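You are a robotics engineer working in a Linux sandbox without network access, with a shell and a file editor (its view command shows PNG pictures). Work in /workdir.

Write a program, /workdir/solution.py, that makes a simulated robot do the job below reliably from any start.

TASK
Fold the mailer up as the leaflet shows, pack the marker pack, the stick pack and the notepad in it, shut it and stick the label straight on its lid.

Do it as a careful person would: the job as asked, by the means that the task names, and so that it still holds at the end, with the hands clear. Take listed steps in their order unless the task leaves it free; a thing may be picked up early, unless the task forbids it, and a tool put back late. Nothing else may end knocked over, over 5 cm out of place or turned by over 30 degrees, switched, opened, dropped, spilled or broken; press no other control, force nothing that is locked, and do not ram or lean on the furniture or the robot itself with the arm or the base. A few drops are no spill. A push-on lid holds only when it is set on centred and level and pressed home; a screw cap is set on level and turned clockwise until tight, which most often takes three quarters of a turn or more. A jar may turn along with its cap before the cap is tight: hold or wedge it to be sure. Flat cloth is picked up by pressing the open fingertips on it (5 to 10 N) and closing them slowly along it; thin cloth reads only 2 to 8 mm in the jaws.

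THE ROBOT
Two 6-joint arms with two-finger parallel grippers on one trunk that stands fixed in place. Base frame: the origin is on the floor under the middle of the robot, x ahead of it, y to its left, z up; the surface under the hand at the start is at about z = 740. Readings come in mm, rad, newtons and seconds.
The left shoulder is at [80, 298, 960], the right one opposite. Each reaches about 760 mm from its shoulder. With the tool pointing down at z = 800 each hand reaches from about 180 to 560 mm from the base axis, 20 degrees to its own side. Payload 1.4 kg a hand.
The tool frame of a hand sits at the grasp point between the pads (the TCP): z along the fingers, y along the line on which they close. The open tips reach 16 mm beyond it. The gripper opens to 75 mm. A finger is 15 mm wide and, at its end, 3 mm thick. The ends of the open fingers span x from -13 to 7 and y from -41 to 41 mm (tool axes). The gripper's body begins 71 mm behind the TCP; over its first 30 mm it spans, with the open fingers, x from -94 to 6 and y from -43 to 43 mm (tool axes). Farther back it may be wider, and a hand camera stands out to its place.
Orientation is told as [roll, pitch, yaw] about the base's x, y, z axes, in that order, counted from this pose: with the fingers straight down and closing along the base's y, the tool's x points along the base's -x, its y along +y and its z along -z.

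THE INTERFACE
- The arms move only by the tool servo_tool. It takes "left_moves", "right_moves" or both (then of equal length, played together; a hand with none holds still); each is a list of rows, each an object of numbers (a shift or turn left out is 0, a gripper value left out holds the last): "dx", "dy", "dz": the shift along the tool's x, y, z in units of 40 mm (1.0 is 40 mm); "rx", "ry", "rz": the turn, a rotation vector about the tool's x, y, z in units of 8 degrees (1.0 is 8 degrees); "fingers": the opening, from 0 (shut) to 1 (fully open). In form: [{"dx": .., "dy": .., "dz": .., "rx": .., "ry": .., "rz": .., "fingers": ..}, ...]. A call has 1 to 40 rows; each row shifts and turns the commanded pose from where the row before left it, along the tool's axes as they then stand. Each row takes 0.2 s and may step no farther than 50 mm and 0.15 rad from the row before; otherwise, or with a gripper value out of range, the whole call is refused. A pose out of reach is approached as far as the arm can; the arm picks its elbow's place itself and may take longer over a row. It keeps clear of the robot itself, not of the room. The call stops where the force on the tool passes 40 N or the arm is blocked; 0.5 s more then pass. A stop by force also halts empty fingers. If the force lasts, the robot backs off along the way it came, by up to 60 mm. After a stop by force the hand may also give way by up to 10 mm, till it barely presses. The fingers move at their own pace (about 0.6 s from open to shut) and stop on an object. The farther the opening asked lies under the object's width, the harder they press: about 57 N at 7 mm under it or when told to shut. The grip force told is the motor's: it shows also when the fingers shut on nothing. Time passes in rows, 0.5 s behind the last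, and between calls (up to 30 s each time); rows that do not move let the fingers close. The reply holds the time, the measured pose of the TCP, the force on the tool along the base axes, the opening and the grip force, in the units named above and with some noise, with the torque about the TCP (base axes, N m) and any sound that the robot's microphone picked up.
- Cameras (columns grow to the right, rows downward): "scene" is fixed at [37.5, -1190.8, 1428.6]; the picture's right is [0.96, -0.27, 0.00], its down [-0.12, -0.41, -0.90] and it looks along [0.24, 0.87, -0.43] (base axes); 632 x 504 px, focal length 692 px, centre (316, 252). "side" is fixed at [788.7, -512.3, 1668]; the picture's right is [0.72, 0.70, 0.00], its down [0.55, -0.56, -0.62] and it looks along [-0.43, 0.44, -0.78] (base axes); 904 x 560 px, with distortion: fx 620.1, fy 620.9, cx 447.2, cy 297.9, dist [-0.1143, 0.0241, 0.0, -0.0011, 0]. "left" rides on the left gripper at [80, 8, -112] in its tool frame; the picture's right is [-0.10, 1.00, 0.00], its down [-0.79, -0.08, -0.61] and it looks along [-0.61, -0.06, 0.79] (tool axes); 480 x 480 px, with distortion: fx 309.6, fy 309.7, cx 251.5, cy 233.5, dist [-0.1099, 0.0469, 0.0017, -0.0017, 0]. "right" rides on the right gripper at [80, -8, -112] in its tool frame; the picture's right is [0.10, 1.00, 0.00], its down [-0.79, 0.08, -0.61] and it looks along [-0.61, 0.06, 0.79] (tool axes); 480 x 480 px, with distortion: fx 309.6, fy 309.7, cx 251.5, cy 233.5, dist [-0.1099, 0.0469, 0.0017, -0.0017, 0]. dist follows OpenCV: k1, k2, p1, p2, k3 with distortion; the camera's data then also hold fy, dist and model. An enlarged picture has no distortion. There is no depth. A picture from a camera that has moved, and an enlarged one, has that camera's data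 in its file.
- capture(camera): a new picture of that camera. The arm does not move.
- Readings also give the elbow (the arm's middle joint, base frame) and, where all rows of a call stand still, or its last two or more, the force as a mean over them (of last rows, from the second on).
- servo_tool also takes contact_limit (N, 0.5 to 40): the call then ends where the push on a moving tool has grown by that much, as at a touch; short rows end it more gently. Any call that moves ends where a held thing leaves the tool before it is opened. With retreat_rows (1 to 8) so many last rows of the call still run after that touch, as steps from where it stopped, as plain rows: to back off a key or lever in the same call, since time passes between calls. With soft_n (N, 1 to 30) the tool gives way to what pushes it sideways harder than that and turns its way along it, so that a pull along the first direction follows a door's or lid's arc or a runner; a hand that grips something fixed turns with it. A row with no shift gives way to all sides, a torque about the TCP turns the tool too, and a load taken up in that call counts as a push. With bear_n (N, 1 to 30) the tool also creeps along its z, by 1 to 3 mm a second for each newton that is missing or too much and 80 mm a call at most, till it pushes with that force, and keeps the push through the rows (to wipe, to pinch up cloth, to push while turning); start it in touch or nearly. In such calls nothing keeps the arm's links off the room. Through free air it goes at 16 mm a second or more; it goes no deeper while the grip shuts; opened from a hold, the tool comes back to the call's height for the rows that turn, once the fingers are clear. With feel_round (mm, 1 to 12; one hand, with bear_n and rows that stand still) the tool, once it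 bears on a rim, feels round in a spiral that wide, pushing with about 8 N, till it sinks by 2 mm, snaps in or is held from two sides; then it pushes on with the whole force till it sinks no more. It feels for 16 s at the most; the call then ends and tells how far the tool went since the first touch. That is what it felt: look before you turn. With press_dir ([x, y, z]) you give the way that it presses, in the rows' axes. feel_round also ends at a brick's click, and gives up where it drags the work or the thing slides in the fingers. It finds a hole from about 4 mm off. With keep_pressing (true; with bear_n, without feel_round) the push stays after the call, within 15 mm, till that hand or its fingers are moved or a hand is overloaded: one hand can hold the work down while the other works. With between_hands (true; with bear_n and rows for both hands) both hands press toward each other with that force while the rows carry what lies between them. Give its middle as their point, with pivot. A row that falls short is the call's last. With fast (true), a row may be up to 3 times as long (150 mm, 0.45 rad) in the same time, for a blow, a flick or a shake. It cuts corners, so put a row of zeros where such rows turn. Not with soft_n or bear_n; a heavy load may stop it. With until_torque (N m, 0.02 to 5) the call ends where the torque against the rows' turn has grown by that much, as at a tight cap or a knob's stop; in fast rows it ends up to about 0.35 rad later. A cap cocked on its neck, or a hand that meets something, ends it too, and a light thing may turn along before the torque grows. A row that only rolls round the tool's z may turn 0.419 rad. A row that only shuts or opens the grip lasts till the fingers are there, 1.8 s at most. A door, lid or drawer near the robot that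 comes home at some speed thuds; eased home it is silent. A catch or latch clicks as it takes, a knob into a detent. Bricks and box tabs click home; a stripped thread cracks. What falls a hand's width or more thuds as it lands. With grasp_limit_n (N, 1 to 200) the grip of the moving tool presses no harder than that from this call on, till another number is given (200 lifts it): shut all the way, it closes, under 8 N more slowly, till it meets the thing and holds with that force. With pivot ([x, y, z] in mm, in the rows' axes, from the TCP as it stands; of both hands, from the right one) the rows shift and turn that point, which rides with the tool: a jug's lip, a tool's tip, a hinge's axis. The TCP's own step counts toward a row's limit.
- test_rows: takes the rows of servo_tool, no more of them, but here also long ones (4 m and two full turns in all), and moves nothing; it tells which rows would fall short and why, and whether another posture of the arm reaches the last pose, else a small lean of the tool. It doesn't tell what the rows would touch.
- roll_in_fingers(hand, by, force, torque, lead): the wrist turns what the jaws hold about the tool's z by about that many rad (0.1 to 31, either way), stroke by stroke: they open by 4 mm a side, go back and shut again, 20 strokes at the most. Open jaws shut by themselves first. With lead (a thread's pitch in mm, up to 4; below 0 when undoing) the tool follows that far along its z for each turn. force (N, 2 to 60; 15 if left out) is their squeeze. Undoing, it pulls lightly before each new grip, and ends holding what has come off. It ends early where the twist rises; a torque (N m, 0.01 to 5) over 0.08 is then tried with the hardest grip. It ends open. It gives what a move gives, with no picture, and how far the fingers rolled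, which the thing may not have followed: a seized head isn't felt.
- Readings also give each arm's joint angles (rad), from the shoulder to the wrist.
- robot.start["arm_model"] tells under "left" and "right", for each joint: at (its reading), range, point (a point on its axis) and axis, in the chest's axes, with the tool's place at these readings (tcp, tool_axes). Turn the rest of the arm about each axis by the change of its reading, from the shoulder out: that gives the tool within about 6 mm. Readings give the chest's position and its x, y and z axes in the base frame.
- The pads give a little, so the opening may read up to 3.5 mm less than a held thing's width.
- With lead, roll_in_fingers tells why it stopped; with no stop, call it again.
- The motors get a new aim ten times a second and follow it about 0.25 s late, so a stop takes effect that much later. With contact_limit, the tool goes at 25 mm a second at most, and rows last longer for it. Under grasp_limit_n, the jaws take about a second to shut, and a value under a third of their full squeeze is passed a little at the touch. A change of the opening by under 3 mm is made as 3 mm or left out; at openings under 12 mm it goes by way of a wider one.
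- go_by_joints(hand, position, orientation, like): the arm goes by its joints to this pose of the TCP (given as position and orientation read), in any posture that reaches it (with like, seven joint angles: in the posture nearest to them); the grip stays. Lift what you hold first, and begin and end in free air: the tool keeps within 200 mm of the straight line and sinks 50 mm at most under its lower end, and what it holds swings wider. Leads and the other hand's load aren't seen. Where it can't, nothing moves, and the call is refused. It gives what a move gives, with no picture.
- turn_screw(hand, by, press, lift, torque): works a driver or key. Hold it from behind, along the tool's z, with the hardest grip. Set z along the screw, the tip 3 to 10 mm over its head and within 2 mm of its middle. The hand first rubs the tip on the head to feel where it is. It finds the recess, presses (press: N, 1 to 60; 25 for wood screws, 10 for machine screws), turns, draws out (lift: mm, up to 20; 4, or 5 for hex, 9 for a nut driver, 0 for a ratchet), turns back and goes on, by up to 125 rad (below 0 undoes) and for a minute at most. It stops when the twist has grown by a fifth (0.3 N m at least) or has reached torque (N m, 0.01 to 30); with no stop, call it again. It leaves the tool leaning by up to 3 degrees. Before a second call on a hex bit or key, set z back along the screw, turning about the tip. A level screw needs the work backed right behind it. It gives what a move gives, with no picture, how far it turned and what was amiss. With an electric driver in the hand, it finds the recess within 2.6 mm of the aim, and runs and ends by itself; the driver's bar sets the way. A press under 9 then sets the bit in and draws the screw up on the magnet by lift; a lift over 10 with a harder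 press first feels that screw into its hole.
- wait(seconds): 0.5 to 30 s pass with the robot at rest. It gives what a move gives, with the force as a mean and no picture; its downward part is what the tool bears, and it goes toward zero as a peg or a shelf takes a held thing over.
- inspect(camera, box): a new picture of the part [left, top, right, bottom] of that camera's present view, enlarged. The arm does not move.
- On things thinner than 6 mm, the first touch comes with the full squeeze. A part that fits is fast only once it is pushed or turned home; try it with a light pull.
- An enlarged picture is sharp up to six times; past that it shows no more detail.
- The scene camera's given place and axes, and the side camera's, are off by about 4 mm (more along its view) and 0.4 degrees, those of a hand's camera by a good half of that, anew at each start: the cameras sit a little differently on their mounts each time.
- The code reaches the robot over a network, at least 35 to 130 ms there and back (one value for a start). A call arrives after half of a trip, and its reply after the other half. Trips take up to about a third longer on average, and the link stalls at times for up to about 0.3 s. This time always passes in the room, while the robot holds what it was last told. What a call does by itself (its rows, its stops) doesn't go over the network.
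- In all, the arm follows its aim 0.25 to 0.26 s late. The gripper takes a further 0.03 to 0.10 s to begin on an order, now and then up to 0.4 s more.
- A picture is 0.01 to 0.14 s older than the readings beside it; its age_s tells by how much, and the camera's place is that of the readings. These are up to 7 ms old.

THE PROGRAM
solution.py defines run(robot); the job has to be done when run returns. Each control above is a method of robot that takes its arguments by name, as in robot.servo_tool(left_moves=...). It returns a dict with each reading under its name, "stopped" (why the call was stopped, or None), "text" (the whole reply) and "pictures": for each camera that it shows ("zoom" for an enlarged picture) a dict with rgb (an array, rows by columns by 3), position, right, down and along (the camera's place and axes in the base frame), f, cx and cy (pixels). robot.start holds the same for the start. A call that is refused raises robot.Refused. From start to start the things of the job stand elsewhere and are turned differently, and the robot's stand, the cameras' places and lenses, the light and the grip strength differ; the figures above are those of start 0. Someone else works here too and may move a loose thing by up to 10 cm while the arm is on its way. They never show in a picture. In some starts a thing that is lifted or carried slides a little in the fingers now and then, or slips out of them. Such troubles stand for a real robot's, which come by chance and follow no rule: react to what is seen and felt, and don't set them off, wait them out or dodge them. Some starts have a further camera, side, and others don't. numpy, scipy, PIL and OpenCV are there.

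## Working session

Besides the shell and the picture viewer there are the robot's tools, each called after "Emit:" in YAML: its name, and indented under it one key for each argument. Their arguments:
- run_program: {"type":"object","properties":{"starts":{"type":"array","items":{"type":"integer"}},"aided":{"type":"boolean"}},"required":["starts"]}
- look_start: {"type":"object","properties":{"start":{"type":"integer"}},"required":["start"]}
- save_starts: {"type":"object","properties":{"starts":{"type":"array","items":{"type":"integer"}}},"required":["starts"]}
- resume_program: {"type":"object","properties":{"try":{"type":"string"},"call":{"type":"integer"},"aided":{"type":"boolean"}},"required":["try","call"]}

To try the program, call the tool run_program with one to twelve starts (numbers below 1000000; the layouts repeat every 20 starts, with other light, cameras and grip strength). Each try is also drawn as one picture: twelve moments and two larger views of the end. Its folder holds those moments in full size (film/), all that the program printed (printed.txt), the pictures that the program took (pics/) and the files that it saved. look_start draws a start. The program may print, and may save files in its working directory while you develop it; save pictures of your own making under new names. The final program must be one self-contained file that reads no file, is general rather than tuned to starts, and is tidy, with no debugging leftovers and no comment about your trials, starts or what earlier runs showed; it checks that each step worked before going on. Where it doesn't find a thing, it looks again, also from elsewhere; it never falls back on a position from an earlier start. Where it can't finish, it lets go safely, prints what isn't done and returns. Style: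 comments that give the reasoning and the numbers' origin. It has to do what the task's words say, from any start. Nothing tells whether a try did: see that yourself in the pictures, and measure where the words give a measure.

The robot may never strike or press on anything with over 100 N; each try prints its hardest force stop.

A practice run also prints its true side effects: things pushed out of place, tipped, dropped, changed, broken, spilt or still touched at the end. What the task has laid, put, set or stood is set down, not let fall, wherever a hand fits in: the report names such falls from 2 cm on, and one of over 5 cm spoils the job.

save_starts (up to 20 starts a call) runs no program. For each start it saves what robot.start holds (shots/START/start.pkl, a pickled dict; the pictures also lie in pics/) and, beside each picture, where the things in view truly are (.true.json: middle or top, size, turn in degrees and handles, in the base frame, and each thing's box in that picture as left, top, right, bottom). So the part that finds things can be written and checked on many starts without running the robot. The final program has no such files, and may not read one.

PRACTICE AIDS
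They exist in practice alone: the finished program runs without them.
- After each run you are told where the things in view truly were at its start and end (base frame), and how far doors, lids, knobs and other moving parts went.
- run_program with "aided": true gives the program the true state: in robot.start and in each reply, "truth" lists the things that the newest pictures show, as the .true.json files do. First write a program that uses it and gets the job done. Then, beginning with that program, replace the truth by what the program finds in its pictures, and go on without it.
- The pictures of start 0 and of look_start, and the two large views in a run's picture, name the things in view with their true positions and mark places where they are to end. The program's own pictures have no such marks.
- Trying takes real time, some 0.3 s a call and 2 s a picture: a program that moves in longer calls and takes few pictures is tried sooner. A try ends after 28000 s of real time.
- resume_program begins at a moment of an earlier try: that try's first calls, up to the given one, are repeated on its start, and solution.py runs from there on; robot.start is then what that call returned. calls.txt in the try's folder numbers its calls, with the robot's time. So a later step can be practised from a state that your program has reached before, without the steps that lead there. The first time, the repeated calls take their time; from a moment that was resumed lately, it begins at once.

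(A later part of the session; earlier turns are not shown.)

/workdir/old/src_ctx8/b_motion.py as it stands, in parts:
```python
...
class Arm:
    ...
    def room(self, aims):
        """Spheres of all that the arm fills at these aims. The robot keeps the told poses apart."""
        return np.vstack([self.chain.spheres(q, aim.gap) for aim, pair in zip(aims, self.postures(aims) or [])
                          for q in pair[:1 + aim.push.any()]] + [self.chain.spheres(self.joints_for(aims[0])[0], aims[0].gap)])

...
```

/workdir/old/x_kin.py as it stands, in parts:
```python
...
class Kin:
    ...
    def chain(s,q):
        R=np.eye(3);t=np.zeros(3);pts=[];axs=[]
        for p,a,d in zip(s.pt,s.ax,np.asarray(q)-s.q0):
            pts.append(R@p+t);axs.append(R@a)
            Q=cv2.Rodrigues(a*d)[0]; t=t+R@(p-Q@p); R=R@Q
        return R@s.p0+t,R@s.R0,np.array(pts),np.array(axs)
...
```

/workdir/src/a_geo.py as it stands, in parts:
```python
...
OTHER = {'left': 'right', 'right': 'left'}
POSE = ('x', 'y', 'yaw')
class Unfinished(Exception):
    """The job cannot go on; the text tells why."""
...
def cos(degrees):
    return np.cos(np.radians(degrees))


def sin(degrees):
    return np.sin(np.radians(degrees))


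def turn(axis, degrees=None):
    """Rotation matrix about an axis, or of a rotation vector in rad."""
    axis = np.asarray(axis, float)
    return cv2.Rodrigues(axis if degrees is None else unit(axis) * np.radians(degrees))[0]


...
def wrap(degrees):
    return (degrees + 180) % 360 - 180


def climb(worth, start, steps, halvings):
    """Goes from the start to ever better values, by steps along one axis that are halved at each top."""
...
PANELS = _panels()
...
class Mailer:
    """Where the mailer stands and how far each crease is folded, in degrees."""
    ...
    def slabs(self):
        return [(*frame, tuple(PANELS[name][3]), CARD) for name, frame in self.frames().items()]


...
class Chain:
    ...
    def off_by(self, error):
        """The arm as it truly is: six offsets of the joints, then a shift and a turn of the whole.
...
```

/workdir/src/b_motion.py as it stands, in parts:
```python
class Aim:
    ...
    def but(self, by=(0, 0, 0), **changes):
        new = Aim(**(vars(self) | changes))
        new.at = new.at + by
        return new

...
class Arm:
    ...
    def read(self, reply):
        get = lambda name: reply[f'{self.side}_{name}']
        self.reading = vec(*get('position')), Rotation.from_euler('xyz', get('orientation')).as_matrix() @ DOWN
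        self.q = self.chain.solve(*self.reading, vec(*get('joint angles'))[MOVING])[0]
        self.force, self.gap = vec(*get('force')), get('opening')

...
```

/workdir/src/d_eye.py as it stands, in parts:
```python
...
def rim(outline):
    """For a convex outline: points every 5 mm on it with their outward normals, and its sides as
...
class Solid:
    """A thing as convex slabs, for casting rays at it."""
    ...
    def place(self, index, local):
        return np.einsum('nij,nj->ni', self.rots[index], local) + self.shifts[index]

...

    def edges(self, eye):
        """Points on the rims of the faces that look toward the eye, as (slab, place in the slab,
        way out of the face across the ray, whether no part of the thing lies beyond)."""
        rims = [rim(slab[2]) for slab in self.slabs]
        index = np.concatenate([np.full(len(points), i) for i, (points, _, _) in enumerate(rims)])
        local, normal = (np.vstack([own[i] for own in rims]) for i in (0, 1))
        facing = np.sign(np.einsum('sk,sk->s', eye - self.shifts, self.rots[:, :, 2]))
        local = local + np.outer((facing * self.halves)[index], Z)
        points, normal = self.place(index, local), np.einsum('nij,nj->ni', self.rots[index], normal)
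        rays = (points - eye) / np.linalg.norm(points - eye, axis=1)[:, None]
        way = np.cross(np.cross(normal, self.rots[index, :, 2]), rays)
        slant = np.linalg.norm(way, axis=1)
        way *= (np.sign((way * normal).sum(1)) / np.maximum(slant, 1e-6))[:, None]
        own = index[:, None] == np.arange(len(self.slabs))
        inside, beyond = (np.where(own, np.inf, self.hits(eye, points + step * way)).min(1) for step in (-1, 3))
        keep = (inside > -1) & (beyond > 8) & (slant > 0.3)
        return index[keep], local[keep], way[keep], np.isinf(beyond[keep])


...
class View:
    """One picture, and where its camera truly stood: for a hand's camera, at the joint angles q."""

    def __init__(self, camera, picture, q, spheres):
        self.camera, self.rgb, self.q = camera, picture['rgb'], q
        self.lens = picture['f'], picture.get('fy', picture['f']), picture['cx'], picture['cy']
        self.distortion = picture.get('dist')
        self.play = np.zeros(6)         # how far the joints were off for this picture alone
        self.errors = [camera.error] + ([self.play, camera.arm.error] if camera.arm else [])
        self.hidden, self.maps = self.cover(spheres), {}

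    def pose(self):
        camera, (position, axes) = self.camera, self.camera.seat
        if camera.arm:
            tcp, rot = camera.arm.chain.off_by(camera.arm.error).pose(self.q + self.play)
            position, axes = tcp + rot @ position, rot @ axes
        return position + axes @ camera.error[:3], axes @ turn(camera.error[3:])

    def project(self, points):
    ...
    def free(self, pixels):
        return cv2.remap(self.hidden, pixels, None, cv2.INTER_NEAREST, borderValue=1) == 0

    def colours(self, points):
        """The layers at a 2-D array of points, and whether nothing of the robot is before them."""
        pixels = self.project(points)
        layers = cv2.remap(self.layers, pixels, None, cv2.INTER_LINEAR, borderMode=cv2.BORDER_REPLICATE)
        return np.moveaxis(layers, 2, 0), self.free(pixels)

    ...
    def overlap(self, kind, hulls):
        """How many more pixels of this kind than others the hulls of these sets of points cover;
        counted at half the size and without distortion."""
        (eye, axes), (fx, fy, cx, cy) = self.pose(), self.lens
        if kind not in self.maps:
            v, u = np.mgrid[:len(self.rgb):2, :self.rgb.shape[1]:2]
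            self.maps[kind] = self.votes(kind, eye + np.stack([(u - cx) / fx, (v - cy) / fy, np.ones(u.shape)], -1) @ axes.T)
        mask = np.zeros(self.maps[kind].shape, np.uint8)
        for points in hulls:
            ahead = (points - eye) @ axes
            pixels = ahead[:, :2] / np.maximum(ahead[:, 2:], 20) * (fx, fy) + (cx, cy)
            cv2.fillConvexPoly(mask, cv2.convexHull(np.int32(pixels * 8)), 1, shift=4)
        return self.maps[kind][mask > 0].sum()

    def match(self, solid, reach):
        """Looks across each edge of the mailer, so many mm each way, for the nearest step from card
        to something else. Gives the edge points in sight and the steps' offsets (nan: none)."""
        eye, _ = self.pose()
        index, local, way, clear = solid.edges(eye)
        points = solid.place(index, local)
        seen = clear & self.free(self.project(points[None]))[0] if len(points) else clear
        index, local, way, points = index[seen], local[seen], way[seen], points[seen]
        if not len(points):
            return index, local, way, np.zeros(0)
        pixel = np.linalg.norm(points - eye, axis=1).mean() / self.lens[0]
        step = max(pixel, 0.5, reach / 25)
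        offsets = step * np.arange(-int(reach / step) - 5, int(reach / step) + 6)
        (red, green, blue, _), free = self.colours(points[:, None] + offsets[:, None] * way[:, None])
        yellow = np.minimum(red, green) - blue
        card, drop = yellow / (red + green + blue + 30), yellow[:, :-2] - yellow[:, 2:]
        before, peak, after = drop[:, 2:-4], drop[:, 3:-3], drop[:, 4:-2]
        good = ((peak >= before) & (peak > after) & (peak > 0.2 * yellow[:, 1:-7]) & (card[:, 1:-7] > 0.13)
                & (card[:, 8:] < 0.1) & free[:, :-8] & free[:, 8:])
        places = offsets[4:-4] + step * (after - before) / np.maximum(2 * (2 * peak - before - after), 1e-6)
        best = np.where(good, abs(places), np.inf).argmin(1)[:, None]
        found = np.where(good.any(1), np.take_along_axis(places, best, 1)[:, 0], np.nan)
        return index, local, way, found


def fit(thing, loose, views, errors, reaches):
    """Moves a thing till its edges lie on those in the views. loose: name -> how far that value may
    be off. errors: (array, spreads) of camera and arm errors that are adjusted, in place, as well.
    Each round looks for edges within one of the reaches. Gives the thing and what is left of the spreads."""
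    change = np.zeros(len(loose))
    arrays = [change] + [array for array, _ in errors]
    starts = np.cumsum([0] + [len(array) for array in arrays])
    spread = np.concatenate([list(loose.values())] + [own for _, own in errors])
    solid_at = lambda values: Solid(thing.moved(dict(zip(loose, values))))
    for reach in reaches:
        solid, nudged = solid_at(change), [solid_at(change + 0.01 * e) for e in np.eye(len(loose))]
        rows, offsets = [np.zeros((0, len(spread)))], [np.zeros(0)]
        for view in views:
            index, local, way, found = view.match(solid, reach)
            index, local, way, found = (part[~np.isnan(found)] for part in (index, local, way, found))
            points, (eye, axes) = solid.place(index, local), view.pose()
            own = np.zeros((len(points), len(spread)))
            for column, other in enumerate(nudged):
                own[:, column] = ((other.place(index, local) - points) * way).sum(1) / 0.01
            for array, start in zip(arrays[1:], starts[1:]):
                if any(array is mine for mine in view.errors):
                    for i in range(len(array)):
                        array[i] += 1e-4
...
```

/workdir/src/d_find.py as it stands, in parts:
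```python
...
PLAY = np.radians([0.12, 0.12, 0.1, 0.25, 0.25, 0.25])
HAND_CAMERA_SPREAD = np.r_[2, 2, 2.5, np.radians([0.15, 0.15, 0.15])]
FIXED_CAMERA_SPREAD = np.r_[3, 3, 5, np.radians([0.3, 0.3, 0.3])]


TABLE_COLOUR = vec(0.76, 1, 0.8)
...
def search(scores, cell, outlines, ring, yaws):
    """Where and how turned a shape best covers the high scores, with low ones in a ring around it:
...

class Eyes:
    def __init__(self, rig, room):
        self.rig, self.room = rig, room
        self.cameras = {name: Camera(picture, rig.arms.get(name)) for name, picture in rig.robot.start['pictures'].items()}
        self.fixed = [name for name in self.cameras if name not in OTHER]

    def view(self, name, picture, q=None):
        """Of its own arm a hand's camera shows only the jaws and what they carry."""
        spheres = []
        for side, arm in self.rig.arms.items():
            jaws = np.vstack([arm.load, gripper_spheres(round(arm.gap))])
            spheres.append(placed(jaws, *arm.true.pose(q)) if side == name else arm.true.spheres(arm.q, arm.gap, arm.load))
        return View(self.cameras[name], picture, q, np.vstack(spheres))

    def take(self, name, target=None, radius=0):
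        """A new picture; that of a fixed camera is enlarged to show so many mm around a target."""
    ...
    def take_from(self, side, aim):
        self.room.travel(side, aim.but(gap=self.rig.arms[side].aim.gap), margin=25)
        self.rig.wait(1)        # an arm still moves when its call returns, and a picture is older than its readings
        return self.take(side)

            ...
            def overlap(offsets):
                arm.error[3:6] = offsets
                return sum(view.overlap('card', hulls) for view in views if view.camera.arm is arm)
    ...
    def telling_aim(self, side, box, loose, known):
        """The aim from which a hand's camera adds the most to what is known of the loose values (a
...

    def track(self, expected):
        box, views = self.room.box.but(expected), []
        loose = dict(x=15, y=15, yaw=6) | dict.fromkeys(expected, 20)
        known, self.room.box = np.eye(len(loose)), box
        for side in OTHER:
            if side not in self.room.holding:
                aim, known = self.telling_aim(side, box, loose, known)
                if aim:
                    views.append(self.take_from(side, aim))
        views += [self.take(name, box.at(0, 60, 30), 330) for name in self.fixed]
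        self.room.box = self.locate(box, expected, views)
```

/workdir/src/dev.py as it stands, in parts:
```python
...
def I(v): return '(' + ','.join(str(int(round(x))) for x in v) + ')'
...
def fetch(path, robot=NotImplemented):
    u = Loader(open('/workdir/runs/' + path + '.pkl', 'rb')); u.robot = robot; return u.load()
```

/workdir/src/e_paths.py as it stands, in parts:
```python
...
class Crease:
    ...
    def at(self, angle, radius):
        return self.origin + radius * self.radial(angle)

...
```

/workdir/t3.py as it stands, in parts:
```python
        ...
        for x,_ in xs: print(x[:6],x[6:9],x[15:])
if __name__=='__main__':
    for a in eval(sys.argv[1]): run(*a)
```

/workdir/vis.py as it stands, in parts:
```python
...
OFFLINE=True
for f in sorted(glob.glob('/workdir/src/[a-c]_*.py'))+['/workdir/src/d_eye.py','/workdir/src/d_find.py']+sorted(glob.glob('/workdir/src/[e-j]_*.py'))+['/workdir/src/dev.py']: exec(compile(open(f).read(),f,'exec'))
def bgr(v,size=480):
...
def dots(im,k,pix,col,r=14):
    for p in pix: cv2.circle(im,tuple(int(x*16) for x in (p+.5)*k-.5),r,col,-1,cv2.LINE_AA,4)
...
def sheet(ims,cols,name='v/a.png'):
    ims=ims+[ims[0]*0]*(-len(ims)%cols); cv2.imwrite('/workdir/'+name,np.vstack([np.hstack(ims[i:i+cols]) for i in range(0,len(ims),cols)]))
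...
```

View /workdir/v/a.png

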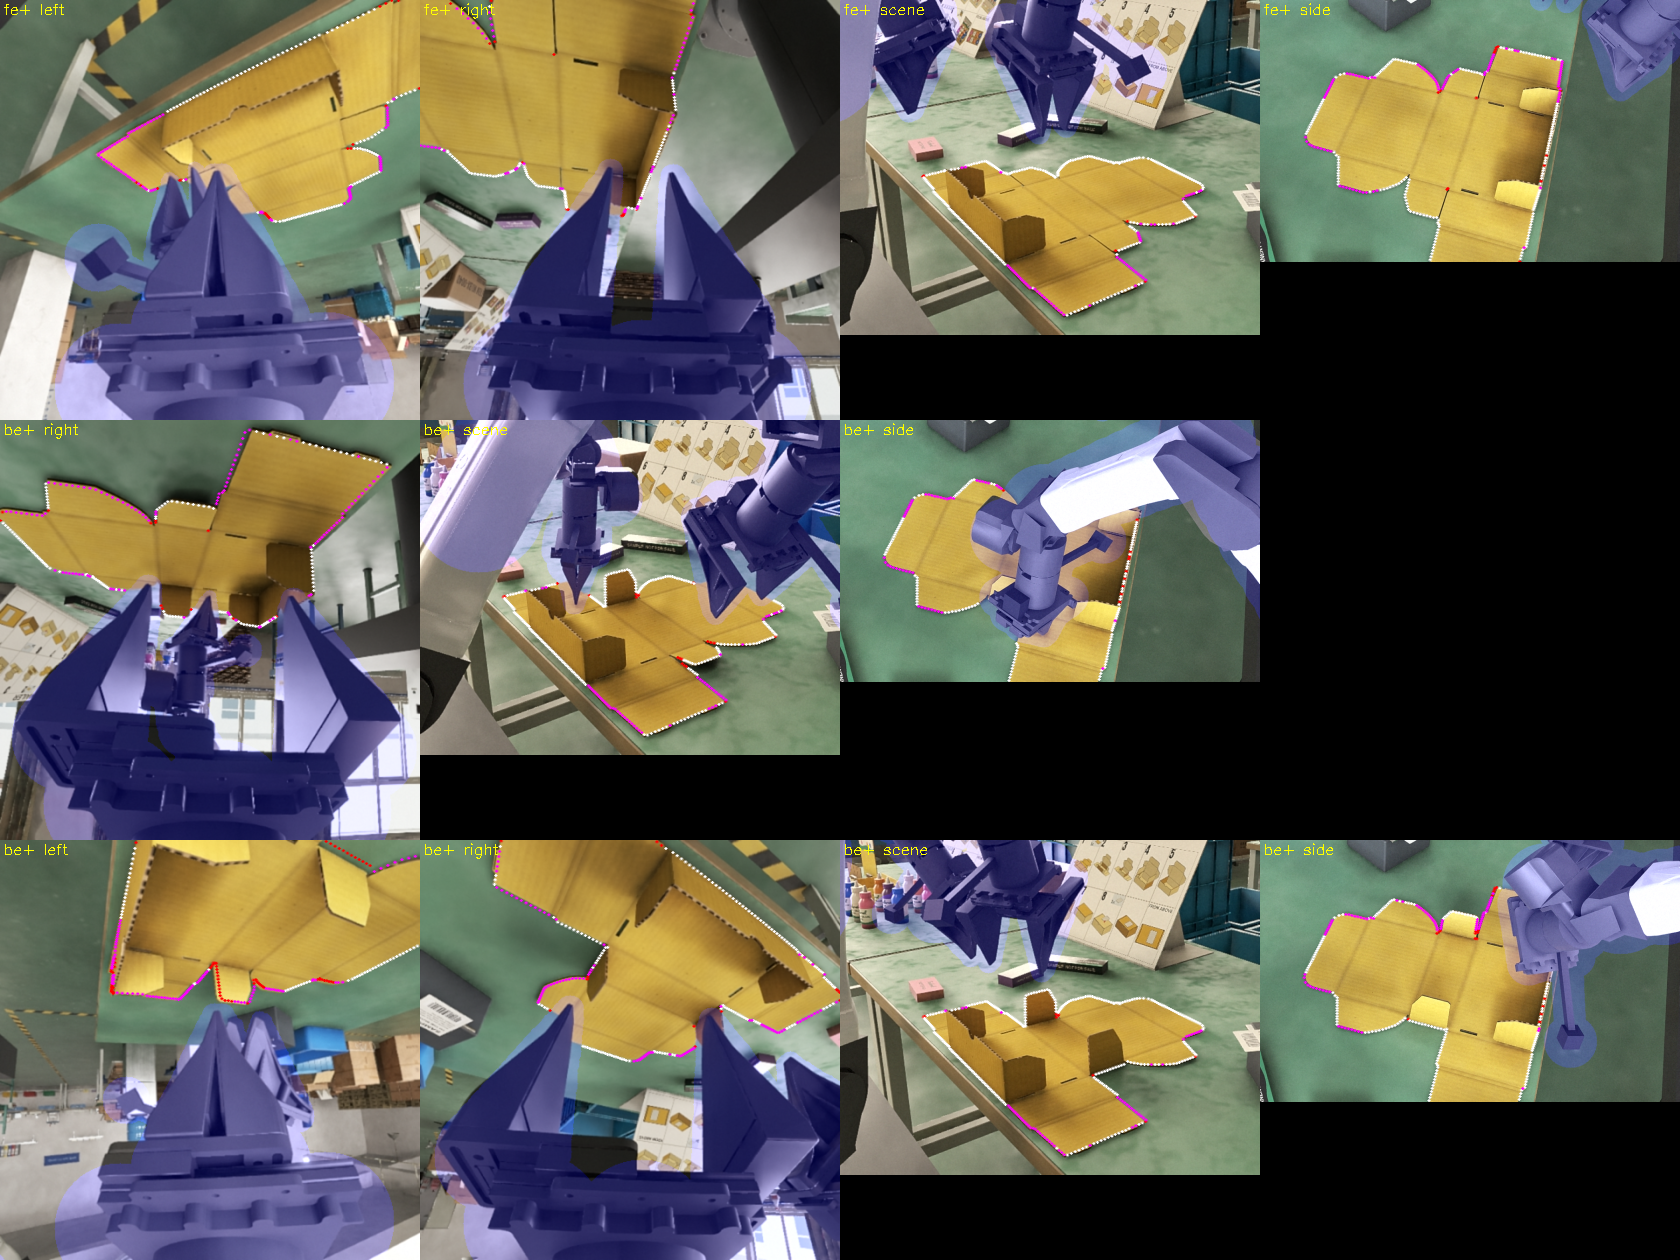

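```bash
cd /workdir && python3 - <<'E'
s=open('src/d_eye.py').read()
s=s.replace('''    def edges(self, eye):
        """Points on the rims of the faces that look toward the eye, as (slab, place in the slab,
        way out of the face across the ray, whether no part of the thing lies beyond)."""
        rims = [rim(slab[2]) for slab in self.slabs]
        index = np.concatenate([np.full(len(points), i) for i, (points, _, _) in enumerate(rims)])
''','''    def edges(self, eye, only=None):
        """Points on the rims of the faces that look toward the eye, as (slab, place in the slab,
        way out of the face across the ray, whether no part of the thing lies beyond)."""
        only = only or range(len(self.slabs))
        rims = [rim(self.slabs[i][2]) for i in only]
        index = np.concatenate([np.full(len(points), i) for i, (points, _, _) in zip(only, rims)])
''')
s=s.replace('''        self.play = np.zeros(6)         # how far the joints were off for this picture alone
        self.errors = [camera.error] + ([self.play, camera.arm.error] if camera.arm else [])
''','''        self.play = np.zeros(6)         # how far the joints, or a fixed camera, were off for this picture alone
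        self.errors = [camera.error, self.play] + ([camera.arm.error] if camera.arm else [])
''')
s=s.replace('''        camera, (position, axes) = self.camera, self.camera.seat
        if camera.arm:
            tcp, rot = camera.arm.chain.off_by(camera.arm.error).pose(self.q + self.play)
            position, axes = tcp + rot @ position, rot @ axes
        return position + axes @ camera.error[:3], axes @ turn(camera.error[3:])
''','''        state = np.concatenate(self.errors).tobytes()
        if state != self.posed[0]:
            camera, (position, axes), error = self.camera, self.camera.seat, self.camera.error + self.play
            if camera.arm:
                tcp, rot = camera.arm.chain.off_by(camera.arm.error).pose(self.q + self.play)
                position, axes, error = tcp + rot @ position, rot @ axes, camera.error
            self.posed = state, (position + axes @ error[:3], axes @ turn(error[3:]))
        return self.posed[1]
''')
s=s.replace('''    """One picture, and where its camera truly stood: for a hand's camera, at the joint angles q."""

''','''    """One picture, and where its camera truly stood: for a hand's camera, at the joint angles q."""

    posed = None, None      # the errors that the pose was last reckoned for, and that pose

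''')
a=s.index('    def match(self, solid, reach):'); b=s.index('def fit(')
s=s[:a]+'''    def match(self, solid, reach, inner=False, only=None):
        """Looks across each edge of the mailer, so many mm each way, for the nearest step from card
        to something else; with `inner` also, where card lies behind card, for a step in brightness.
        Gives the edge points in sight and the steps' offsets (nan: none)."""
        eye, _ = self.pose()
        index, local, way, clear = solid.edges(eye, only)
        points = solid.place(index, local)
        seen = (clear | inner) & self.free(self.project(points[None]))[0] if len(points) else clear
        index, local, way, points, clear = (part[seen] for part in (index, local, way, points, clear))
        if not len(points):
            return index, local, way, np.zeros(0)
        pixel = np.linalg.norm(points - eye, axis=1).mean() / self.lens[0]
        step = max(pixel, 0.5, reach / 25)
        offsets = step * np.arange(-int(reach / step) - 5, int(reach / step) + 6)
        (red, green, blue, _), free = self.colours(points[:, None] + offsets[:, None] * way[:, None])
        yellow, light = np.minimum(red, green) - blue, red + green + blue + 30
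        card, clear = yellow / light, clear[:, None]
        drop = np.where(clear, yellow[:, :-2] - yellow[:, 2:], abs(light[:, :-2] - light[:, 2:]))
        before, peak, after = drop[:, 2:-4], drop[:, 3:-3], drop[:, 4:-2]
        strong = np.where(clear, (peak > 0.2 * yellow[:, 1:-7]) & (card[:, 1:-7] > 0.13) & (card[:, 8:] < 0.1), peak > 0.13 * light[:, 4:-4])
        good = (peak >= before) & (peak > after) & strong & free[:, :-8] & free[:, 8:]
        places = offsets[4:-4] + step * (after - before) / np.maximum(2 * (2 * peak - before - after), 1e-6)
        best = np.where(good, abs(places), np.inf).argmin(1)[:, None]
        found = np.where(good.any(1), np.take_along_axis(places, best, 1)[:, 0], np.nan)
        return index, local, way, found


'''+s[b:]
s=s.replace('def fit(thing, loose, views, errors, reaches):','def fit(thing, loose, views, errors, reaches, inner=False):').replace("view.match(solid, reach)\n","view.match(solid, reach, inner)\n")
s=s.replace('''        """How many more pixels of this kind than others the hulls of these sets of points cover;
        counted at half the size and without distortion."""''','''        """How much more of this kind than of others the hulls of these sets of points cover, in pixels of
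        a picture of half the size and without distortion."""''')
open('src/d_eye.py','w').write(s)

s=open('src/d_find.py').read()
s=s.replace('''FIXED_CAMERA_SPREAD = np.r_[3, 3, 5, np.radians([0.3, 0.3, 0.3])]
''','''FIXED_CAMERA_SPREAD = np.r_[3, 3, 5, np.radians([0.3, 0.3, 0.3])]
FIXED_PLAY = FIXED_CAMERA_SPREAD / 6
''')
s=s.replace('''class Eyes:
''','''def riders(name):
    """A panel and all that hang on it."""
    return [name] + [own for child, (parent, *_) in PANELS.items() if parent == name for own in riders(child)]


def cover(box, views):
    """The area in square mm on which the mailer agrees with the views, less that on which it doesn't."""
    hulls, middle = box.hulls(), box.at(0, 0)
    return sum(view.overlap('card', hulls) * (2 * np.linalg.norm(middle - view.pose()[0]) / view.lens[0]) ** 2 for view in views)


def scan(box, name, views, edges):
    """Tries one crease at all angles. A strip of 6 mm that is covered counts as much as an edge that is
    met; edges are also met by chance, 4 times in 10. What was expected decides a tie."""
    angles = np.arange(-35, 140, 2.5 if edges else 5)
    boxes, only = [box.but({name: angle}) for angle in angles], [list(PANELS).index(own) for own in riders(name)]
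    worth = np.array([cover(own, views) / 6 for own in boxes]) - abs(angles - box.folds[name]) / 3
    for i in np.flatnonzero(edges & (worth > worth.max() - 250)):
        solid = Solid(boxes[i])
        worth[i] += 5 * sum(((abs(view.match(solid, 2, True, only)[3]) < 2) - 0.4).sum() for view in views)
    return boxes[worth.argmax()]


def locate(box, expected, views):
    """The mailer as the views show it: first by the area that it covers, then by its edges."""
    def slid(box):
        moved = lambda change: box.moved(dict(zip(POSE, change)))
        return moved(climb(lambda change: cover(moved(change), views), np.zeros(3), (8, 8, 3), 1))

    def fitted(box, reaches, inner):
        loose = dict(x=10, y=10, yaw=4) | {name: 10 if name in expected else 1.5 for name, angle in box.folds.items() if angle or name in expected}
        return fit(box, loose, views, [(view.play, PLAY if view.camera.arm else FIXED_PLAY) for view in views], reaches, inner)[0]

    box = slid(box)
    for name in expected:
        box = scan(box, name, views, False)
    box = fitted(slid(box), (12, 8, 5, 4), False)
    for name in expected:
        if len(riders(name)) == 1:
            box = scan(box, name, views, True)
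    return fitted(box, (5, 3, 3), True)


class Eyes:
''')
s=s.replace('''        self.room.box = self.locate(box, expected, views)
''','''        self.room.box = self.locate(box, expected, views)

    def locate(self, box, expected, views):
        return locate(box, expected, views)
''')
open('src/d_find.py','w').write(s)
E
cat > k3.py <<'E'
exec(open('vis.py').read())
def fix(l):
    for v in l['views']:
        v.play[:]=0; v.errors=[v.camera.error,v.play]+([v.camera.arm.error] if v.camera.arm else []); v.posed=None,None
def report(tag,b,t,names,extra=''):
    e=b.local(t.at(0,0)); bad=[k for k in PANELS if abs(b.folds[k]-t.folds[k])>3 and k not in names]
    return f"{tag:7s} {I(-e[:2]):9s}{wrap(b.yaw-t.yaw):5.1f} "+' '.join(f"{k.replace(' ear','E')} {t.folds[k]:.0f}{b.folds[k]-t.folds[k]:+.0f}" for k in [*names,*bad])+extra
if __name__=='__main__':
  for run in sys.argv[1].split(','):
    print('##',run)
    for l in fetch(run+'/looks'):
        if len(sys.argv)>2 and not re.search(sys.argv[2],l['tag']): continue
        fix(l); t0=time.time(); vs=[v for v in l['views'] if v.name!='side' or not os.environ.get('NOSIDE')]
        b=locate(l['box'],l['expected'],vs)
        print(report(l['tag'],b,l['truth'],l['expected'],f'  {time.time()-t0:.1f}s'))
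E
export OMP_NUM_THREADS=1 OPENBLAS_NUM_THREADS=1; (python3 k3.py 084_start14 > v/o1.txt 2>&1 &  NOSIDE=1 python3 k3.py 084_start14 > v/o2.txt 2>&1; wait); paste -d'|' <(cut -c1-85 v/o1.txt | awk '{printf "%-85s\n",$0}') <(cut -c8-85 v/o2.txt)
```

```text
## 084_start14                                                                       |start14
lay     (-1,-1)    0.1   0.4s                                                        | (-1,-1)    0.1   0.3s
lay     (0,-1)    -0.3   0.4s                                                        | (0,-1)    -0.3   0.3s
lay     (1,-1)     0.1   0.4s                                                        | (1,-1)     0.1   0.3s
front   (1,-1)     0.4 front 9-0  0.3s                                               | (1,-1)     0.4 front 9-0  0.2s
front   (0,0)      0.4 front 89+1 frontE- -22+0 frontE+ -22-0  0.8s                  | (-1,0)     0.4 front 89+1 frontE- -22+0 frontE+ -22-1  0.7s
fe-     (0,0)      0.4 frontE- 91+1 front 89+1  0.8s                                 | (0,0)      0.4 frontE- 91+1 front 89+2  0.6s
fe+     (1,-1)    -0.4 frontE+ 91+1 front 89+1  0.8s                                 | (0,-1)    -0.5 frontE+ 91+1 front 89+1  0.6s
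be-     (0,-1)    -0.4 backE- 11-0  0.5s                                             | (0,0)     -0.5 backE- 11-0  0.3s
be-     (0,0)     -0.4 backE- 94-1  0.6s                                             | (0,0)     -0.5 backE- 94-1  0.5s
be+     (0,-1)    -0.4 backE+ 10-0  0.5s                                             | (0,0)     -0.5 backE+ 10-0  0.3s
be+     (1,0)     -0.4 backE+ 95+1  0.7s                                             | (1,0)     -0.4 backE+ 95+2  0.5s
sf-     (-1,-1)   -0.4 outer- -0+1 top- 5+4 inner- 25-5  0.6s                        | (-1,-1)   -0.4 outer- -0+1 top- 5+5 inner- 25-7  0.4s
sf-     (-1,-1)   -0.4 outer- 23-0 top- 6+6 inner- 36-5  0.8s                        | (-1,-1)   -0.4 outer- 23-0 top- 6+6 inner- 36-5  0.6s
sf+     (0,0)     -0.3 outer+ 0-0 top+ -0+6 inner+ 24-5  0.6s                        | (0,0)     -0.5 outer+ 0-0 top+ -0+4 inner+ 24-4  0.4s
sf+     (0,0)     -0.4 outer+ 24-1 top+ 1+12 inner+ 39-9  0.8s                       | (0,0)     -0.5 outer+ 24-1 top+ 1+12 inner+ 39-9  0.6s
walls   (1,0)      0.4 back 26-0 lid -0+0 backE+ 89+6  0.5s                          | (1,1)      0.4 back 26-0 lid -0+0 backE+ 89+5  0.3s
walls   (0,1)     -0.2 back 50-0 lid -0+1  0.5s                                      | (-1,1)    -0.3 back 50-1 lid -0+1  0.3s
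walls   (0,0)     -0.1 back 87-0 lid -2+1  0.4s                                      | (0,0)     -0.1 back 87-1 lid -2+2  0.3s
walls   (0,0)     -0.2 back 87+1 lid -2-1  0.5s                                      | (0,1)     -0.4 back 87+1 lid -2-1  0.5s
walls   (0,0)      0.3 back 89+1 lid -1-1 inner+ 86+4  0.5s                          | (0,1)      0.4 back 89+0 lid -1-1 inner+ 86+4  0.5s
```

```bash
cd /workdir && export OMP_NUM_THREADS=1 OPENBLAS_NUM_THREADS=1; cat >> k3.py <<'E'
E
cat > k4.py <<'E'
__name__='x'; exec(open('k3.py').read())
# summary: only lines with large errors
mode=sys.argv[2]; rng=np.random.default_rng(1); n=0; errs=[]
for run in sys.argv[1].split(','):
    L=fetch(run+'/looks')
    for i,l in enumerate(L):
        fix(l); vs=[v for v in l['views'] if v.name!='side' or 'noside' not in mode]; box,exp,t=l['box'],l['expected'],l['truth']
        if 'fail' in mode:   # pretend that the next step was tried and failed
            if i+1==len(L) or not L[i+1]['expected']: continue
            exp=L[i+1]['expected']; box=t.but(exp)
        if 'move' in mode:
            a=rng.uniform(0,360); box=box.moved(dict(x=100*cos(a),y=100*sin(a),yaw=rng.uniform(-25,25)))
        b=locate(box,exp,vs); e=b.local(t.at(0,0)); n+=1; errs.append([*e[:2],wrap(b.yaw-t.yaw)])
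        tips=np.array([np.linalg.norm(b.local(p)-t.local(q),axis=1).max() for p,q in zip(b.hulls(),t.hulls())])
        if abs(e[:2]).max()>2.5 or abs(wrap(b.yaw-t.yaw))>1 or tips.max()>7: print(run,i,report(l['tag'],b,t,exp,f' tip {tips.max():.0f} {list(PANELS)[tips.argmax()]} t{l["tilt"]}'))
print(n,'looks, sd',np.std(errs,0))
E
(python3 k4.py 084_start0,084_start2,084_start9,090_start2,091_start2,092_start2 noside > v/o1.txt 2>&1 &  python3 k4.py 084_start0,084_start14,090_start2,091_start2,092_start2 noside,fail > v/o2.txt 2>&1; wait); cut -c1-160 v/o1.txt v/o2.txt
```

```text
084_start0 1 lay     (18,30)   57.9  tip 0 flap t0
084_start0 2 lay     (14,46)   37.5  tip 0 inner- t0
084_start0 3 lay     (21,40)   55.7  tip 0 flap t0
084_start0 4 lay     (21,43)   55.3  tip 0 front ear- t0
084_start0 5 lay     (-52,40)  39.9  tip 0 inner- t0
084_start0 6 lay     (-4,-33)  62.6  tip 0 inner- t0
084_start0 22 sf-     (-3,-1)    0.1 outer- 0+1 top- 4+1 inner- 16-1 tip 2 back ear+ t0
084_start0 30 walls   (-1,0)     0.4 back 89+0 lid -1-0 frontE+ 85+6 backE+ 96-5 outer+ 16+73 top+ 5+86 inner+ 60+30 tip 118 inner+ t0
084_start2 12 sf-     (-3,-1)   -0.1 outer- 0+0 top- 4+7 inner- 30-6 tip 2 front ear- t0
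084_start2 20 walls   (-1,-1)    0.3 back 88+0 lid -1-0 frontE+ 94-5 outer+ 17+75 top+ 9+81 inner+ 58+32 tip 116 inner+ t0
084_start9 1 lay     (58,-15)  22.0  tip 0 inner+ t0
084_start9 7 lay     (54,-14)  23.9  tip 0 inner+ t0
084_start9 39 front   (53,-20)  25.1  tip 0 inner+ t0
084_start9 40 front   (54,-14)  24.0  tip 0 inner+ t0
084_start9 44 front   (51,-20)  25.9  tip 0 inner+ t0
084_start9 47 front   (54,-15)  23.9  tip 0 inner+ t0
084_start9 49 front   (52,-21)  26.0  tip 0 inner+ t0
084_start9 50 front   (55,-16)  24.1  tip 0 inner+ t0
084_start9 53 front   (62,29)   59.3  tip 1 inner+ t0
084_start9 55 front   (18,28)   58.8 top+ 0-4 tip 4 inner+ t0
084_start9 64 front   (44,20)   23.3  tip 1 front ear- t0
084_start9 65 front   (0,-2)    48.2  tip 1 inner+ t0
084_start9 66 front   (65,11)   52.6  tip 1 front ear- t0
084_start9 67 front   (-4,-32)  45.3  tip 0 inner+ t0
084_start9 69 front   (25,-20)  71.6  tip 1 wing- t0
090_start2 3 walls   (-1,0)     0.2 outer- 90+4 top- 93+21 inner- 86-12 tip 10 inner- t0
090_start2 5 walls   (-1,-1)    0.3 outer+ 90+1 top+ 88+8 inner+ 92+2 tip 11 inner+ t0
090_start2 8 marker  (-3,-1)    0.4  tip 2 front ear+ t0
090_start2 9 marker  (-3,-1)    0.3  tip 2 front ear+ t0
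090_start2 10 marker  (-3,-1)    0.3  tip 2 front ear+ t0
091_start2 1 stick   (-3,-1)    0.3  tip 2 front ear- t0
091_start2 6 w+      (-3,-1)    0.3 lid -1+1 tip 2 wing- t0
092_start2 1 shut    (-5,-1)   -0.1 lid -0+1 tip 2 front ear- t0
092_start2 2 shut    (-3,-1)    0.0 flap 64-1 lid 2+1 tip 3 front ear+ t0
092_start2 3 shut    (-1,-1)    0.2 lid 91+9 flap 88+3 tip 21 flap t0
158 looks, sd [15.1  9.9 15.1]
084_start0 22 sf-     (-3,-1)    0.1 outer- 0+1 top- 4-6 inner- 16+5 tip 2 back ear+ t0
091_start2 6 w+      (-3,-1)    0.3 wing+ -1+0 lid -1+1 tip 2 front ear- t0
091_start2 8 w+      (-3,0)    -0.2 lid -0-1 tip 3 front ear+ t0
092_start2 1 shut    (-5,-1)   -0.0 flap -0-1 lid -0+1 tip 2 front ear- t0
092_start2 2 shut    (-3,-1)    0.0 lid 2+1 flap 64-1 tip 3 front ear- t0
52 looks, sd [1.1 0.5 0.3]
```

```bash
cd /workdir && python3 - <<'E'
s=open('src/d_find.py').read()
a=s.index('def scan(box'); b=s.index('class Eyes:')
s=s[:a]+'''def scan(box, name, views, edges):
    """Tries one crease at all angles. A strip of 6 mm that is covered counts as much as an edge that is
    met; edges are also met by chance, 4 times in 10. What was expected decides a tie."""
    only = [list(PANELS).index(own) for own in riders(name)]
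    angles = np.arange(-35, 91 if len(only) > 1 else 140, 2.5 if edges else 5)
    boxes = [box.but({name: angle}) for angle in angles]
    worth = np.array([cover(own, views) / 6 for own in boxes]) - abs(angles - box.folds[name]) / 3
    for i in np.flatnonzero(edges & (worth > worth.max() - 250)):
        solid = Solid(boxes[i])
        worth[i] += 5 * sum(((abs(view.match(solid, 2, True, only)[3]) < 2) - 0.4).sum() for view in views)
    return boxes[worth.argmax()]


def locate(boxes, loose, views):
    """The mailer as the views show it, from the best of these guesses: first by the area that it covers,
    then by its edges. Gives it with the share of its outline that the views bear out."""
    def slid(box):
        moved = lambda change: box.moved(dict(zip(POSE, change)))
        return moved(climb(lambda change: cover(moved(change), views), np.zeros(3), (8, 8, 3), 1))

    def scanned(box):
        box = slid(box)
        for name in loose:
            box = scan(box, name, views, False)
        return slid(box)

    def fitted(box, reaches, inner):
        spreads = dict(x=10, y=10, yaw=4) | {name: 1.5 for name, angle in box.folds.items() if angle % 90} | dict.fromkeys(loose, 10)
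        return fit(box, spreads, views, [(view.play, PLAY if view.camera.arm else FIXED_PLAY) for view in views], reaches, inner)[0]

    for view in views:
        view.play[:] = 0
    box = fitted(max(map(scanned, boxes), key=lambda box: cover(box, views) + 600 * (box.folds == boxes[0].folds)), (12, 8, 5, 4), False)
    for name in loose:
        if len(riders(name)) == 1:
            box = scan(box, name, views, True)
    box = fitted(box, (5, 3, 3), True)
    hits = np.concatenate([abs(view.match(Solid(box), 3)[3]) < 2 for view in views])
    return box, hits.sum() / (len(hits) + 10)


def guesses(box, views):
    """The best few of many places within 130 mm of a mailer's last one."""
    moves = itertools.product(range(-120, 121, 40), range(-120, 121, 40), range(-60, 61, 15))
    return sorted((box.moved(dict(zip(POSE, move))) for move in moves), key=lambda own: -cover(own, views))[:4]


'''+s[b:]
a=s.index('    def track(self, expected):')
s=s[:a]+'''    def views_of_box(self, loose):
        box, views = self.room.box, []
        spreads = dict(x=15, y=15, yaw=6) | dict.fromkeys(loose, 20)
        known = np.eye(len(spreads))
        for side in OTHER:
            if side not in self.room.holding:
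                aim, known = self.telling_aim(side, box, spreads, known)
                if aim:
                    views.append(self.take_from(side, aim))
        return views + [self.take(name, box.at(0, 60, 30), 330) for name in self.fixed]

    def track(self, expected):
        """Measures the mailer's place and these folds. Where the pictures do not bear that out, all is
        in doubt: someone may have moved it, or a fold may have sprung."""
        room, loose = self.room, list(expected)
        boxes = [room.box.but(expected)] + [room.box] * (len(loose) > 1)
        for _ in range(4):
            room.box = boxes[0]
            views = self.views_of_box(loose)
            box, share = self.locate(boxes, loose, views)
            if share < SURE:
                box, share = max((box, share), self.locate(guesses(box, views), loose, views), key=lambda own: own[1])
            moved, room.box = np.hypot(box.x - room.box.x, box.y - room.box.y), box
            if share >= SURE and moved < 60:
                return
            boxes, loose = [box], loose if share >= SURE else [name for name, angle in box.folds.items() if angle % 90 or name in loose]
        raise Unfinished('the mailer is not where or how it should be')

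    def locate(self, boxes, loose, views):
        return locate(boxes, loose, views)
'''
s=s.replace("FIXED_PLAY = FIXED_CAMERA_SPREAD / 6\n","FIXED_PLAY = FIXED_CAMERA_SPREAD / 6\nSURE = 0.62     # a right fit meets 3/4 of the mailer's outline and more, a wrong one less than half\n")
open('src/d_find.py','w').write(s)
s=open('k4.py').read()
s=s.replace("b=locate(box,exp,vs);","prev=L[i-1]['truth'] if i and 'fail' not in mode else t; prev=Mailer(box.x,box.y,box.yaw,prev.folds)\n        b,share=locate([box]+[prev]*(len(exp)>1),list(exp),vs); s0=share\n        if share<SURE: b,share=max((b,share),locate(guesses(b,vs),list(exp),vs),key=lambda o:o[1])\n        shares.append(share); firsts.append(s0);")
s=s.replace("errs=[]","errs=[]; shares=[]; firsts=[]").replace("if abs(e[:2]).max()>2.5 or","if share<.75 or abs(e[:2]).max()>4 or").replace("f' tip","f' sh {s0:.2f}>{share:.2f} tip")
s+="np.set_printoptions(precision=2); print(np.percentile(shares,[0,5,25,50]),np.sort(firsts)[np.sort(firsts)<.75])\n"
open('k4.py','w').write(s)
E
export OMP_NUM_THREADS=1 OPENBLAS_NUM_THREADS=1;(python3 k4.py 084_start0,084_start2,084_start9,090_start2,091_start2,092_start2 noside > v/o1.txt 2>&1 &  python3 k4.py 084_start14,090_start2,091_start2,092_start2 noside,move > v/o2.txt 2>&1; wait); cut -c1-160 v/o1.txt v/o2.txt
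```

```text
084_start0 5 lay     (41,-37) 103.9  sh 0.02>0.06 tip 0 inner- t0
084_start0 30 walls   (0,1)      0.5 back 89+1 lid -1-2 frontE+ 85+6 backE+ 96-5 outer+ 16+74 top+ 5+85 inner+ 60+30 sh 0.72>0.72 tip 118 inner+ t0
084_start2 20 walls   (-1,-1)    0.3 back 88+0 lid -1-0 frontE+ 94-4 inner+ 58-21 sh 0.84>0.84 tip 21 inner+ t0
090_start2 3 walls   (-1,0)     0.1 outer- 90+4 top- 93+21 inner- 86-16 sh 0.90>0.90 tip 7 inner- t0
090_start2 5 walls   (-1,-1)    0.3 outer+ 90-0 top+ 88+2 inner+ 92+9 sh 0.89>0.89 tip 12 inner+ t0
092_start2 1 shut    (-5,-1)   -0.1 lid -0+1 sh 0.86>0.86 tip 2 front ear+ t0
092_start2 3 shut    (-3,-1)   -0.0 lid 91-4 flap 88-7 sh 0.90>0.90 tip 15 flap t0
158 looks, sd [3.6 3.1 8.2]
[0.06 0.8  0.82 0.85] [0.02 0.05 0.05 0.06 0.06 0.07 0.07 0.07 0.08 0.09 0.09 0.1  0.1  0.1  0.1  0.1  0.1  0.1  0.11 0.12 0.13 0.72]
084_start14 14 sf+     (1,0)     -0.4 outer+ 24-1 top+ 1+89 inner+ 39-65 sh 0.85>0.85 tip 33 inner+ t0
090_start2 3 walls   (-1,0)     0.2 outer- 90+3 top- 93+18 inner- 86-11 sh 0.89>0.89 tip 8 inner- t0
090_start2 4 walls   (-1,0)    -0.6 back 88+0 front 90-9 sh 0.88>0.88 tip 12 front ear+ t0
090_start2 5 walls   (-1,-1)    0.3 outer+ 90-0 top+ 88+2 inner+ 92+9 sh 0.89>0.89 tip 12 inner+ t0
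092_start2 1 shut    (-5,-1)   -0.1 lid -0+1 sh 0.85>0.85 tip 2 front ear- t0
092_start2 3 shut    (-3,-1)   -0.0 lid 91-4 flap 88-7 sh 0.91>0.91 tip 15 flap t0
47 looks, sd [1.4 0.6 0.3]
[0.76 0.8  0.86 0.89] [0.09 0.39]
```

```bash
cd /workdir && cat > k1.py <<'E'
__name__='x'; exec(open('k3.py').read())
l=fetch('092_start2/looks')[3]; fix(l); vs=l['views']
b,sh=locate([l['box']],list(l['expected']),vs[:3]); print(b.folds['lid'],b.folds['flap'],sh)
def dr(v,b):
    im,k=bgr(v,560); s=Solid(b); i,lo,w,f=v.match(s,3,True); pix=v.project(s.place(i,lo))
    dots(im,k,pix[np.isnan(f)],(0,0,255),20); dots(im,k,pix[abs(f)<1.5],(255,255,255),20); dots(im,k,pix[abs(f)>=1.5],(255,0,255),20)
    out=np.zeros((450,560,3),np.uint8); out[:min(450,len(im))]=im[:450]; return out
sheet([dr(v,b) for v in vs[:3]]+[dr(v,b.but({'lid':91,'flap':88})) for v in vs[:3]],3)
E
python3 k1.py
```

```text
87.17013574048526 81.75019341916797 0.9049881235154394
```

View /workdir/v/a.png

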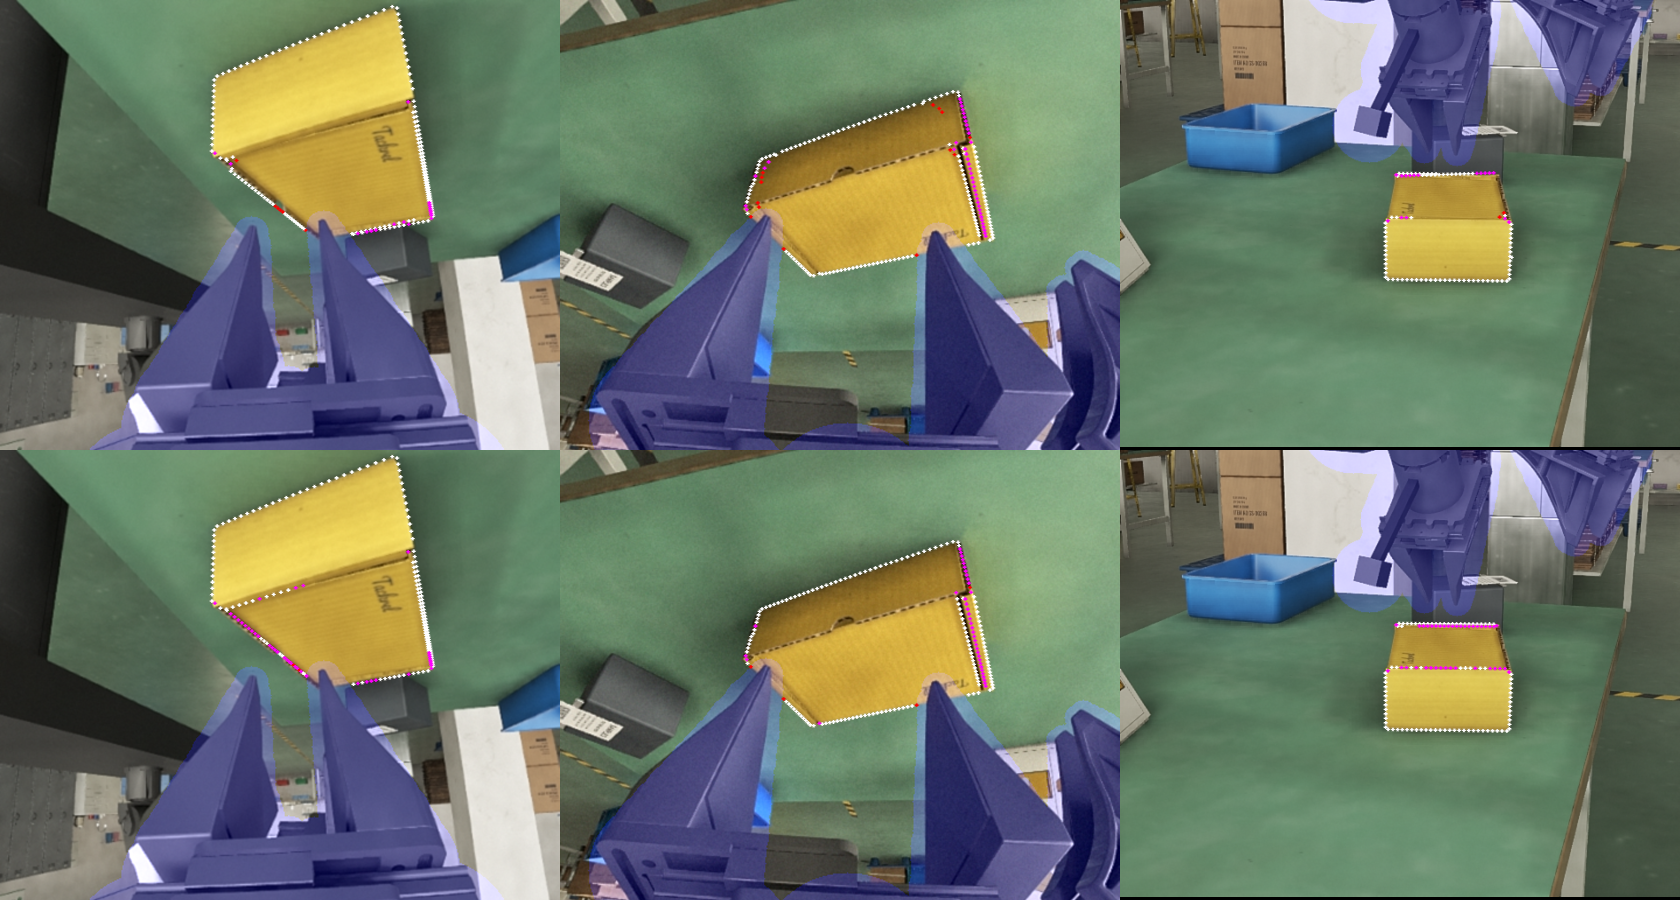

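```bash
cd /workdir && python3 - <<'E'
s=open('src/d_find.py').read()
s=s.replace('''    angles = np.arange(-35, 91 if len(only) > 1 else 140, 2.5 if edges else 5)
''','''    angles = np.arange(-35, 91 if len(only) > 1 else 140, 5 if not edges else 2.5 if len(only) == 1 else 1)
''')
s=s.replace('''        for name in loose:
            box = scan(box, name, views, False)
''','''        for name in wide:
            box = scan(box, name, views, False)
''')
s=s.replace('''    def fitted(box, reaches, inner):
        spreads = dict(x=10, y=10, yaw=4) | {name: 1.5 for name, angle in box.folds.items() if angle % 90} | dict.fromkeys(loose, 10)
''','''    def fitted(box, reaches, inner):
        spreads = dict(x=10, y=10, yaw=4) | {name: 1.5 for name, angle in box.folds.items() if angle % 90} | dict.fromkeys(loose, 1.5 if inner else 10)
''')
s=s.replace('''    for view in views:
        view.play[:] = 0
    box = fitted(''','''    wide = [name for name in loose if not name.startswith('top')]       # the top strip is too narrow to scan
    for view in views:
        view.play[:] = 0
    box = fitted(''')
s=s.replace('''    for name in loose:
        if len(riders(name)) == 1:
            box = scan(box, name, views, True)
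    box = fitted(box, (5, 3, 3), True)''','''    for name in wide:
        box = scan(box, name, views, True)
    box = fitted(box, (3, 3, 3), True)''')
open('src/d_find.py','w').write(s)
E
export OMP_NUM_THREADS=1 OPENBLAS_NUM_THREADS=1; sed -i 's/tips.max()>7/tips.max()>6 or "lid" in exp and t.folds["lid"]>80/' k4.py; (time python3 k4.py 084_start0,084_start2,090_start2,091_start2,092_start2 noside > v/o1.txt 2>&1 &  python3 k4.py 084_start14,090_start2,091_start2,092_start2 fail > v/o2.txt 2>&1; wait); cut -c1-160 v/o1.txt v/o2.txt
```

```text
084_start0 5 lay     (43,-34) 106.4  sh 0.03>0.04 tip 0 inner- t0
084_start0 26 walls   (0,0)     -0.1 back 26+0 lid -0-0 backE+ 92+6 sh 0.86>0.86 tip 6 back ear+ t0
084_start0 30 walls   (0,1)      0.5 back 89+1 lid -1-1 frontE+ 85+6 backE+ 96-5 outer+ 16+74 top+ 5+85 inner+ 60+30 sh 0.72>0.72 tip 118 inner+ t0
084_start2 14 sf+     (-1,-1)   -0.1 outer+ -0+1 top+ 6+4 inner+ 21-6 outer- 24-3 sh 0.91>0.91 tip 7 inner- t0
084_start2 17 walls   (0,-1)    -0.3 back 50-1 lid -0+1 backE- 90+6 sh 0.86>0.86 tip 6 back ear- t0
084_start2 18 walls   (0,-1)    -0.5 back 87-0 lid -0-2 inner- 39+3 sh 0.85>0.85 tip 7 flap t0
084_start2 20 walls   (-1,-1)    0.3 back 88+0 lid -1-0 frontE+ 94-4 inner+ 58-21 sh 0.84>0.84 tip 20 inner+ t0
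090_start2 3 walls   (-1,0)     0.2 outer- 90-0 top- 93+6 inner- 86+3 sh 0.90>0.90 tip 10 inner- t0
090_start2 5 walls   (-1,-1)    0.3 outer+ 90+0 top+ 88+3 inner+ 92+8 sh 0.89>0.89 tip 12 inner+ t0
092_start2 1 shut    (-5,-1)   -0.0 lid -0+1 sh 0.86>0.86 tip 2 front ear- t0
092_start2 3 shut    (-3,-1)   -0.0 lid 91-4 flap 88-6 sh 0.91>0.91 tip 15 flap t0
79 looks, sd [ 5.1  3.7 11.9]
[0.04 0.8  0.86 0.89] [0.03 0.06 0.06 0.07 0.09 0.12 0.72]
090_start2 1 walls   (0,-2)     0.1 back 51+0 backE- 90+2 backE+ 90+2 sh 0.89>0.89 tip 6 inner- t0
33 looks, sd [1.1 0.5 0.3]
[0.8  0.83 0.87 0.9 ] []
real	0m59.771s
user	0m55.024s
sys	0m0.578s
```

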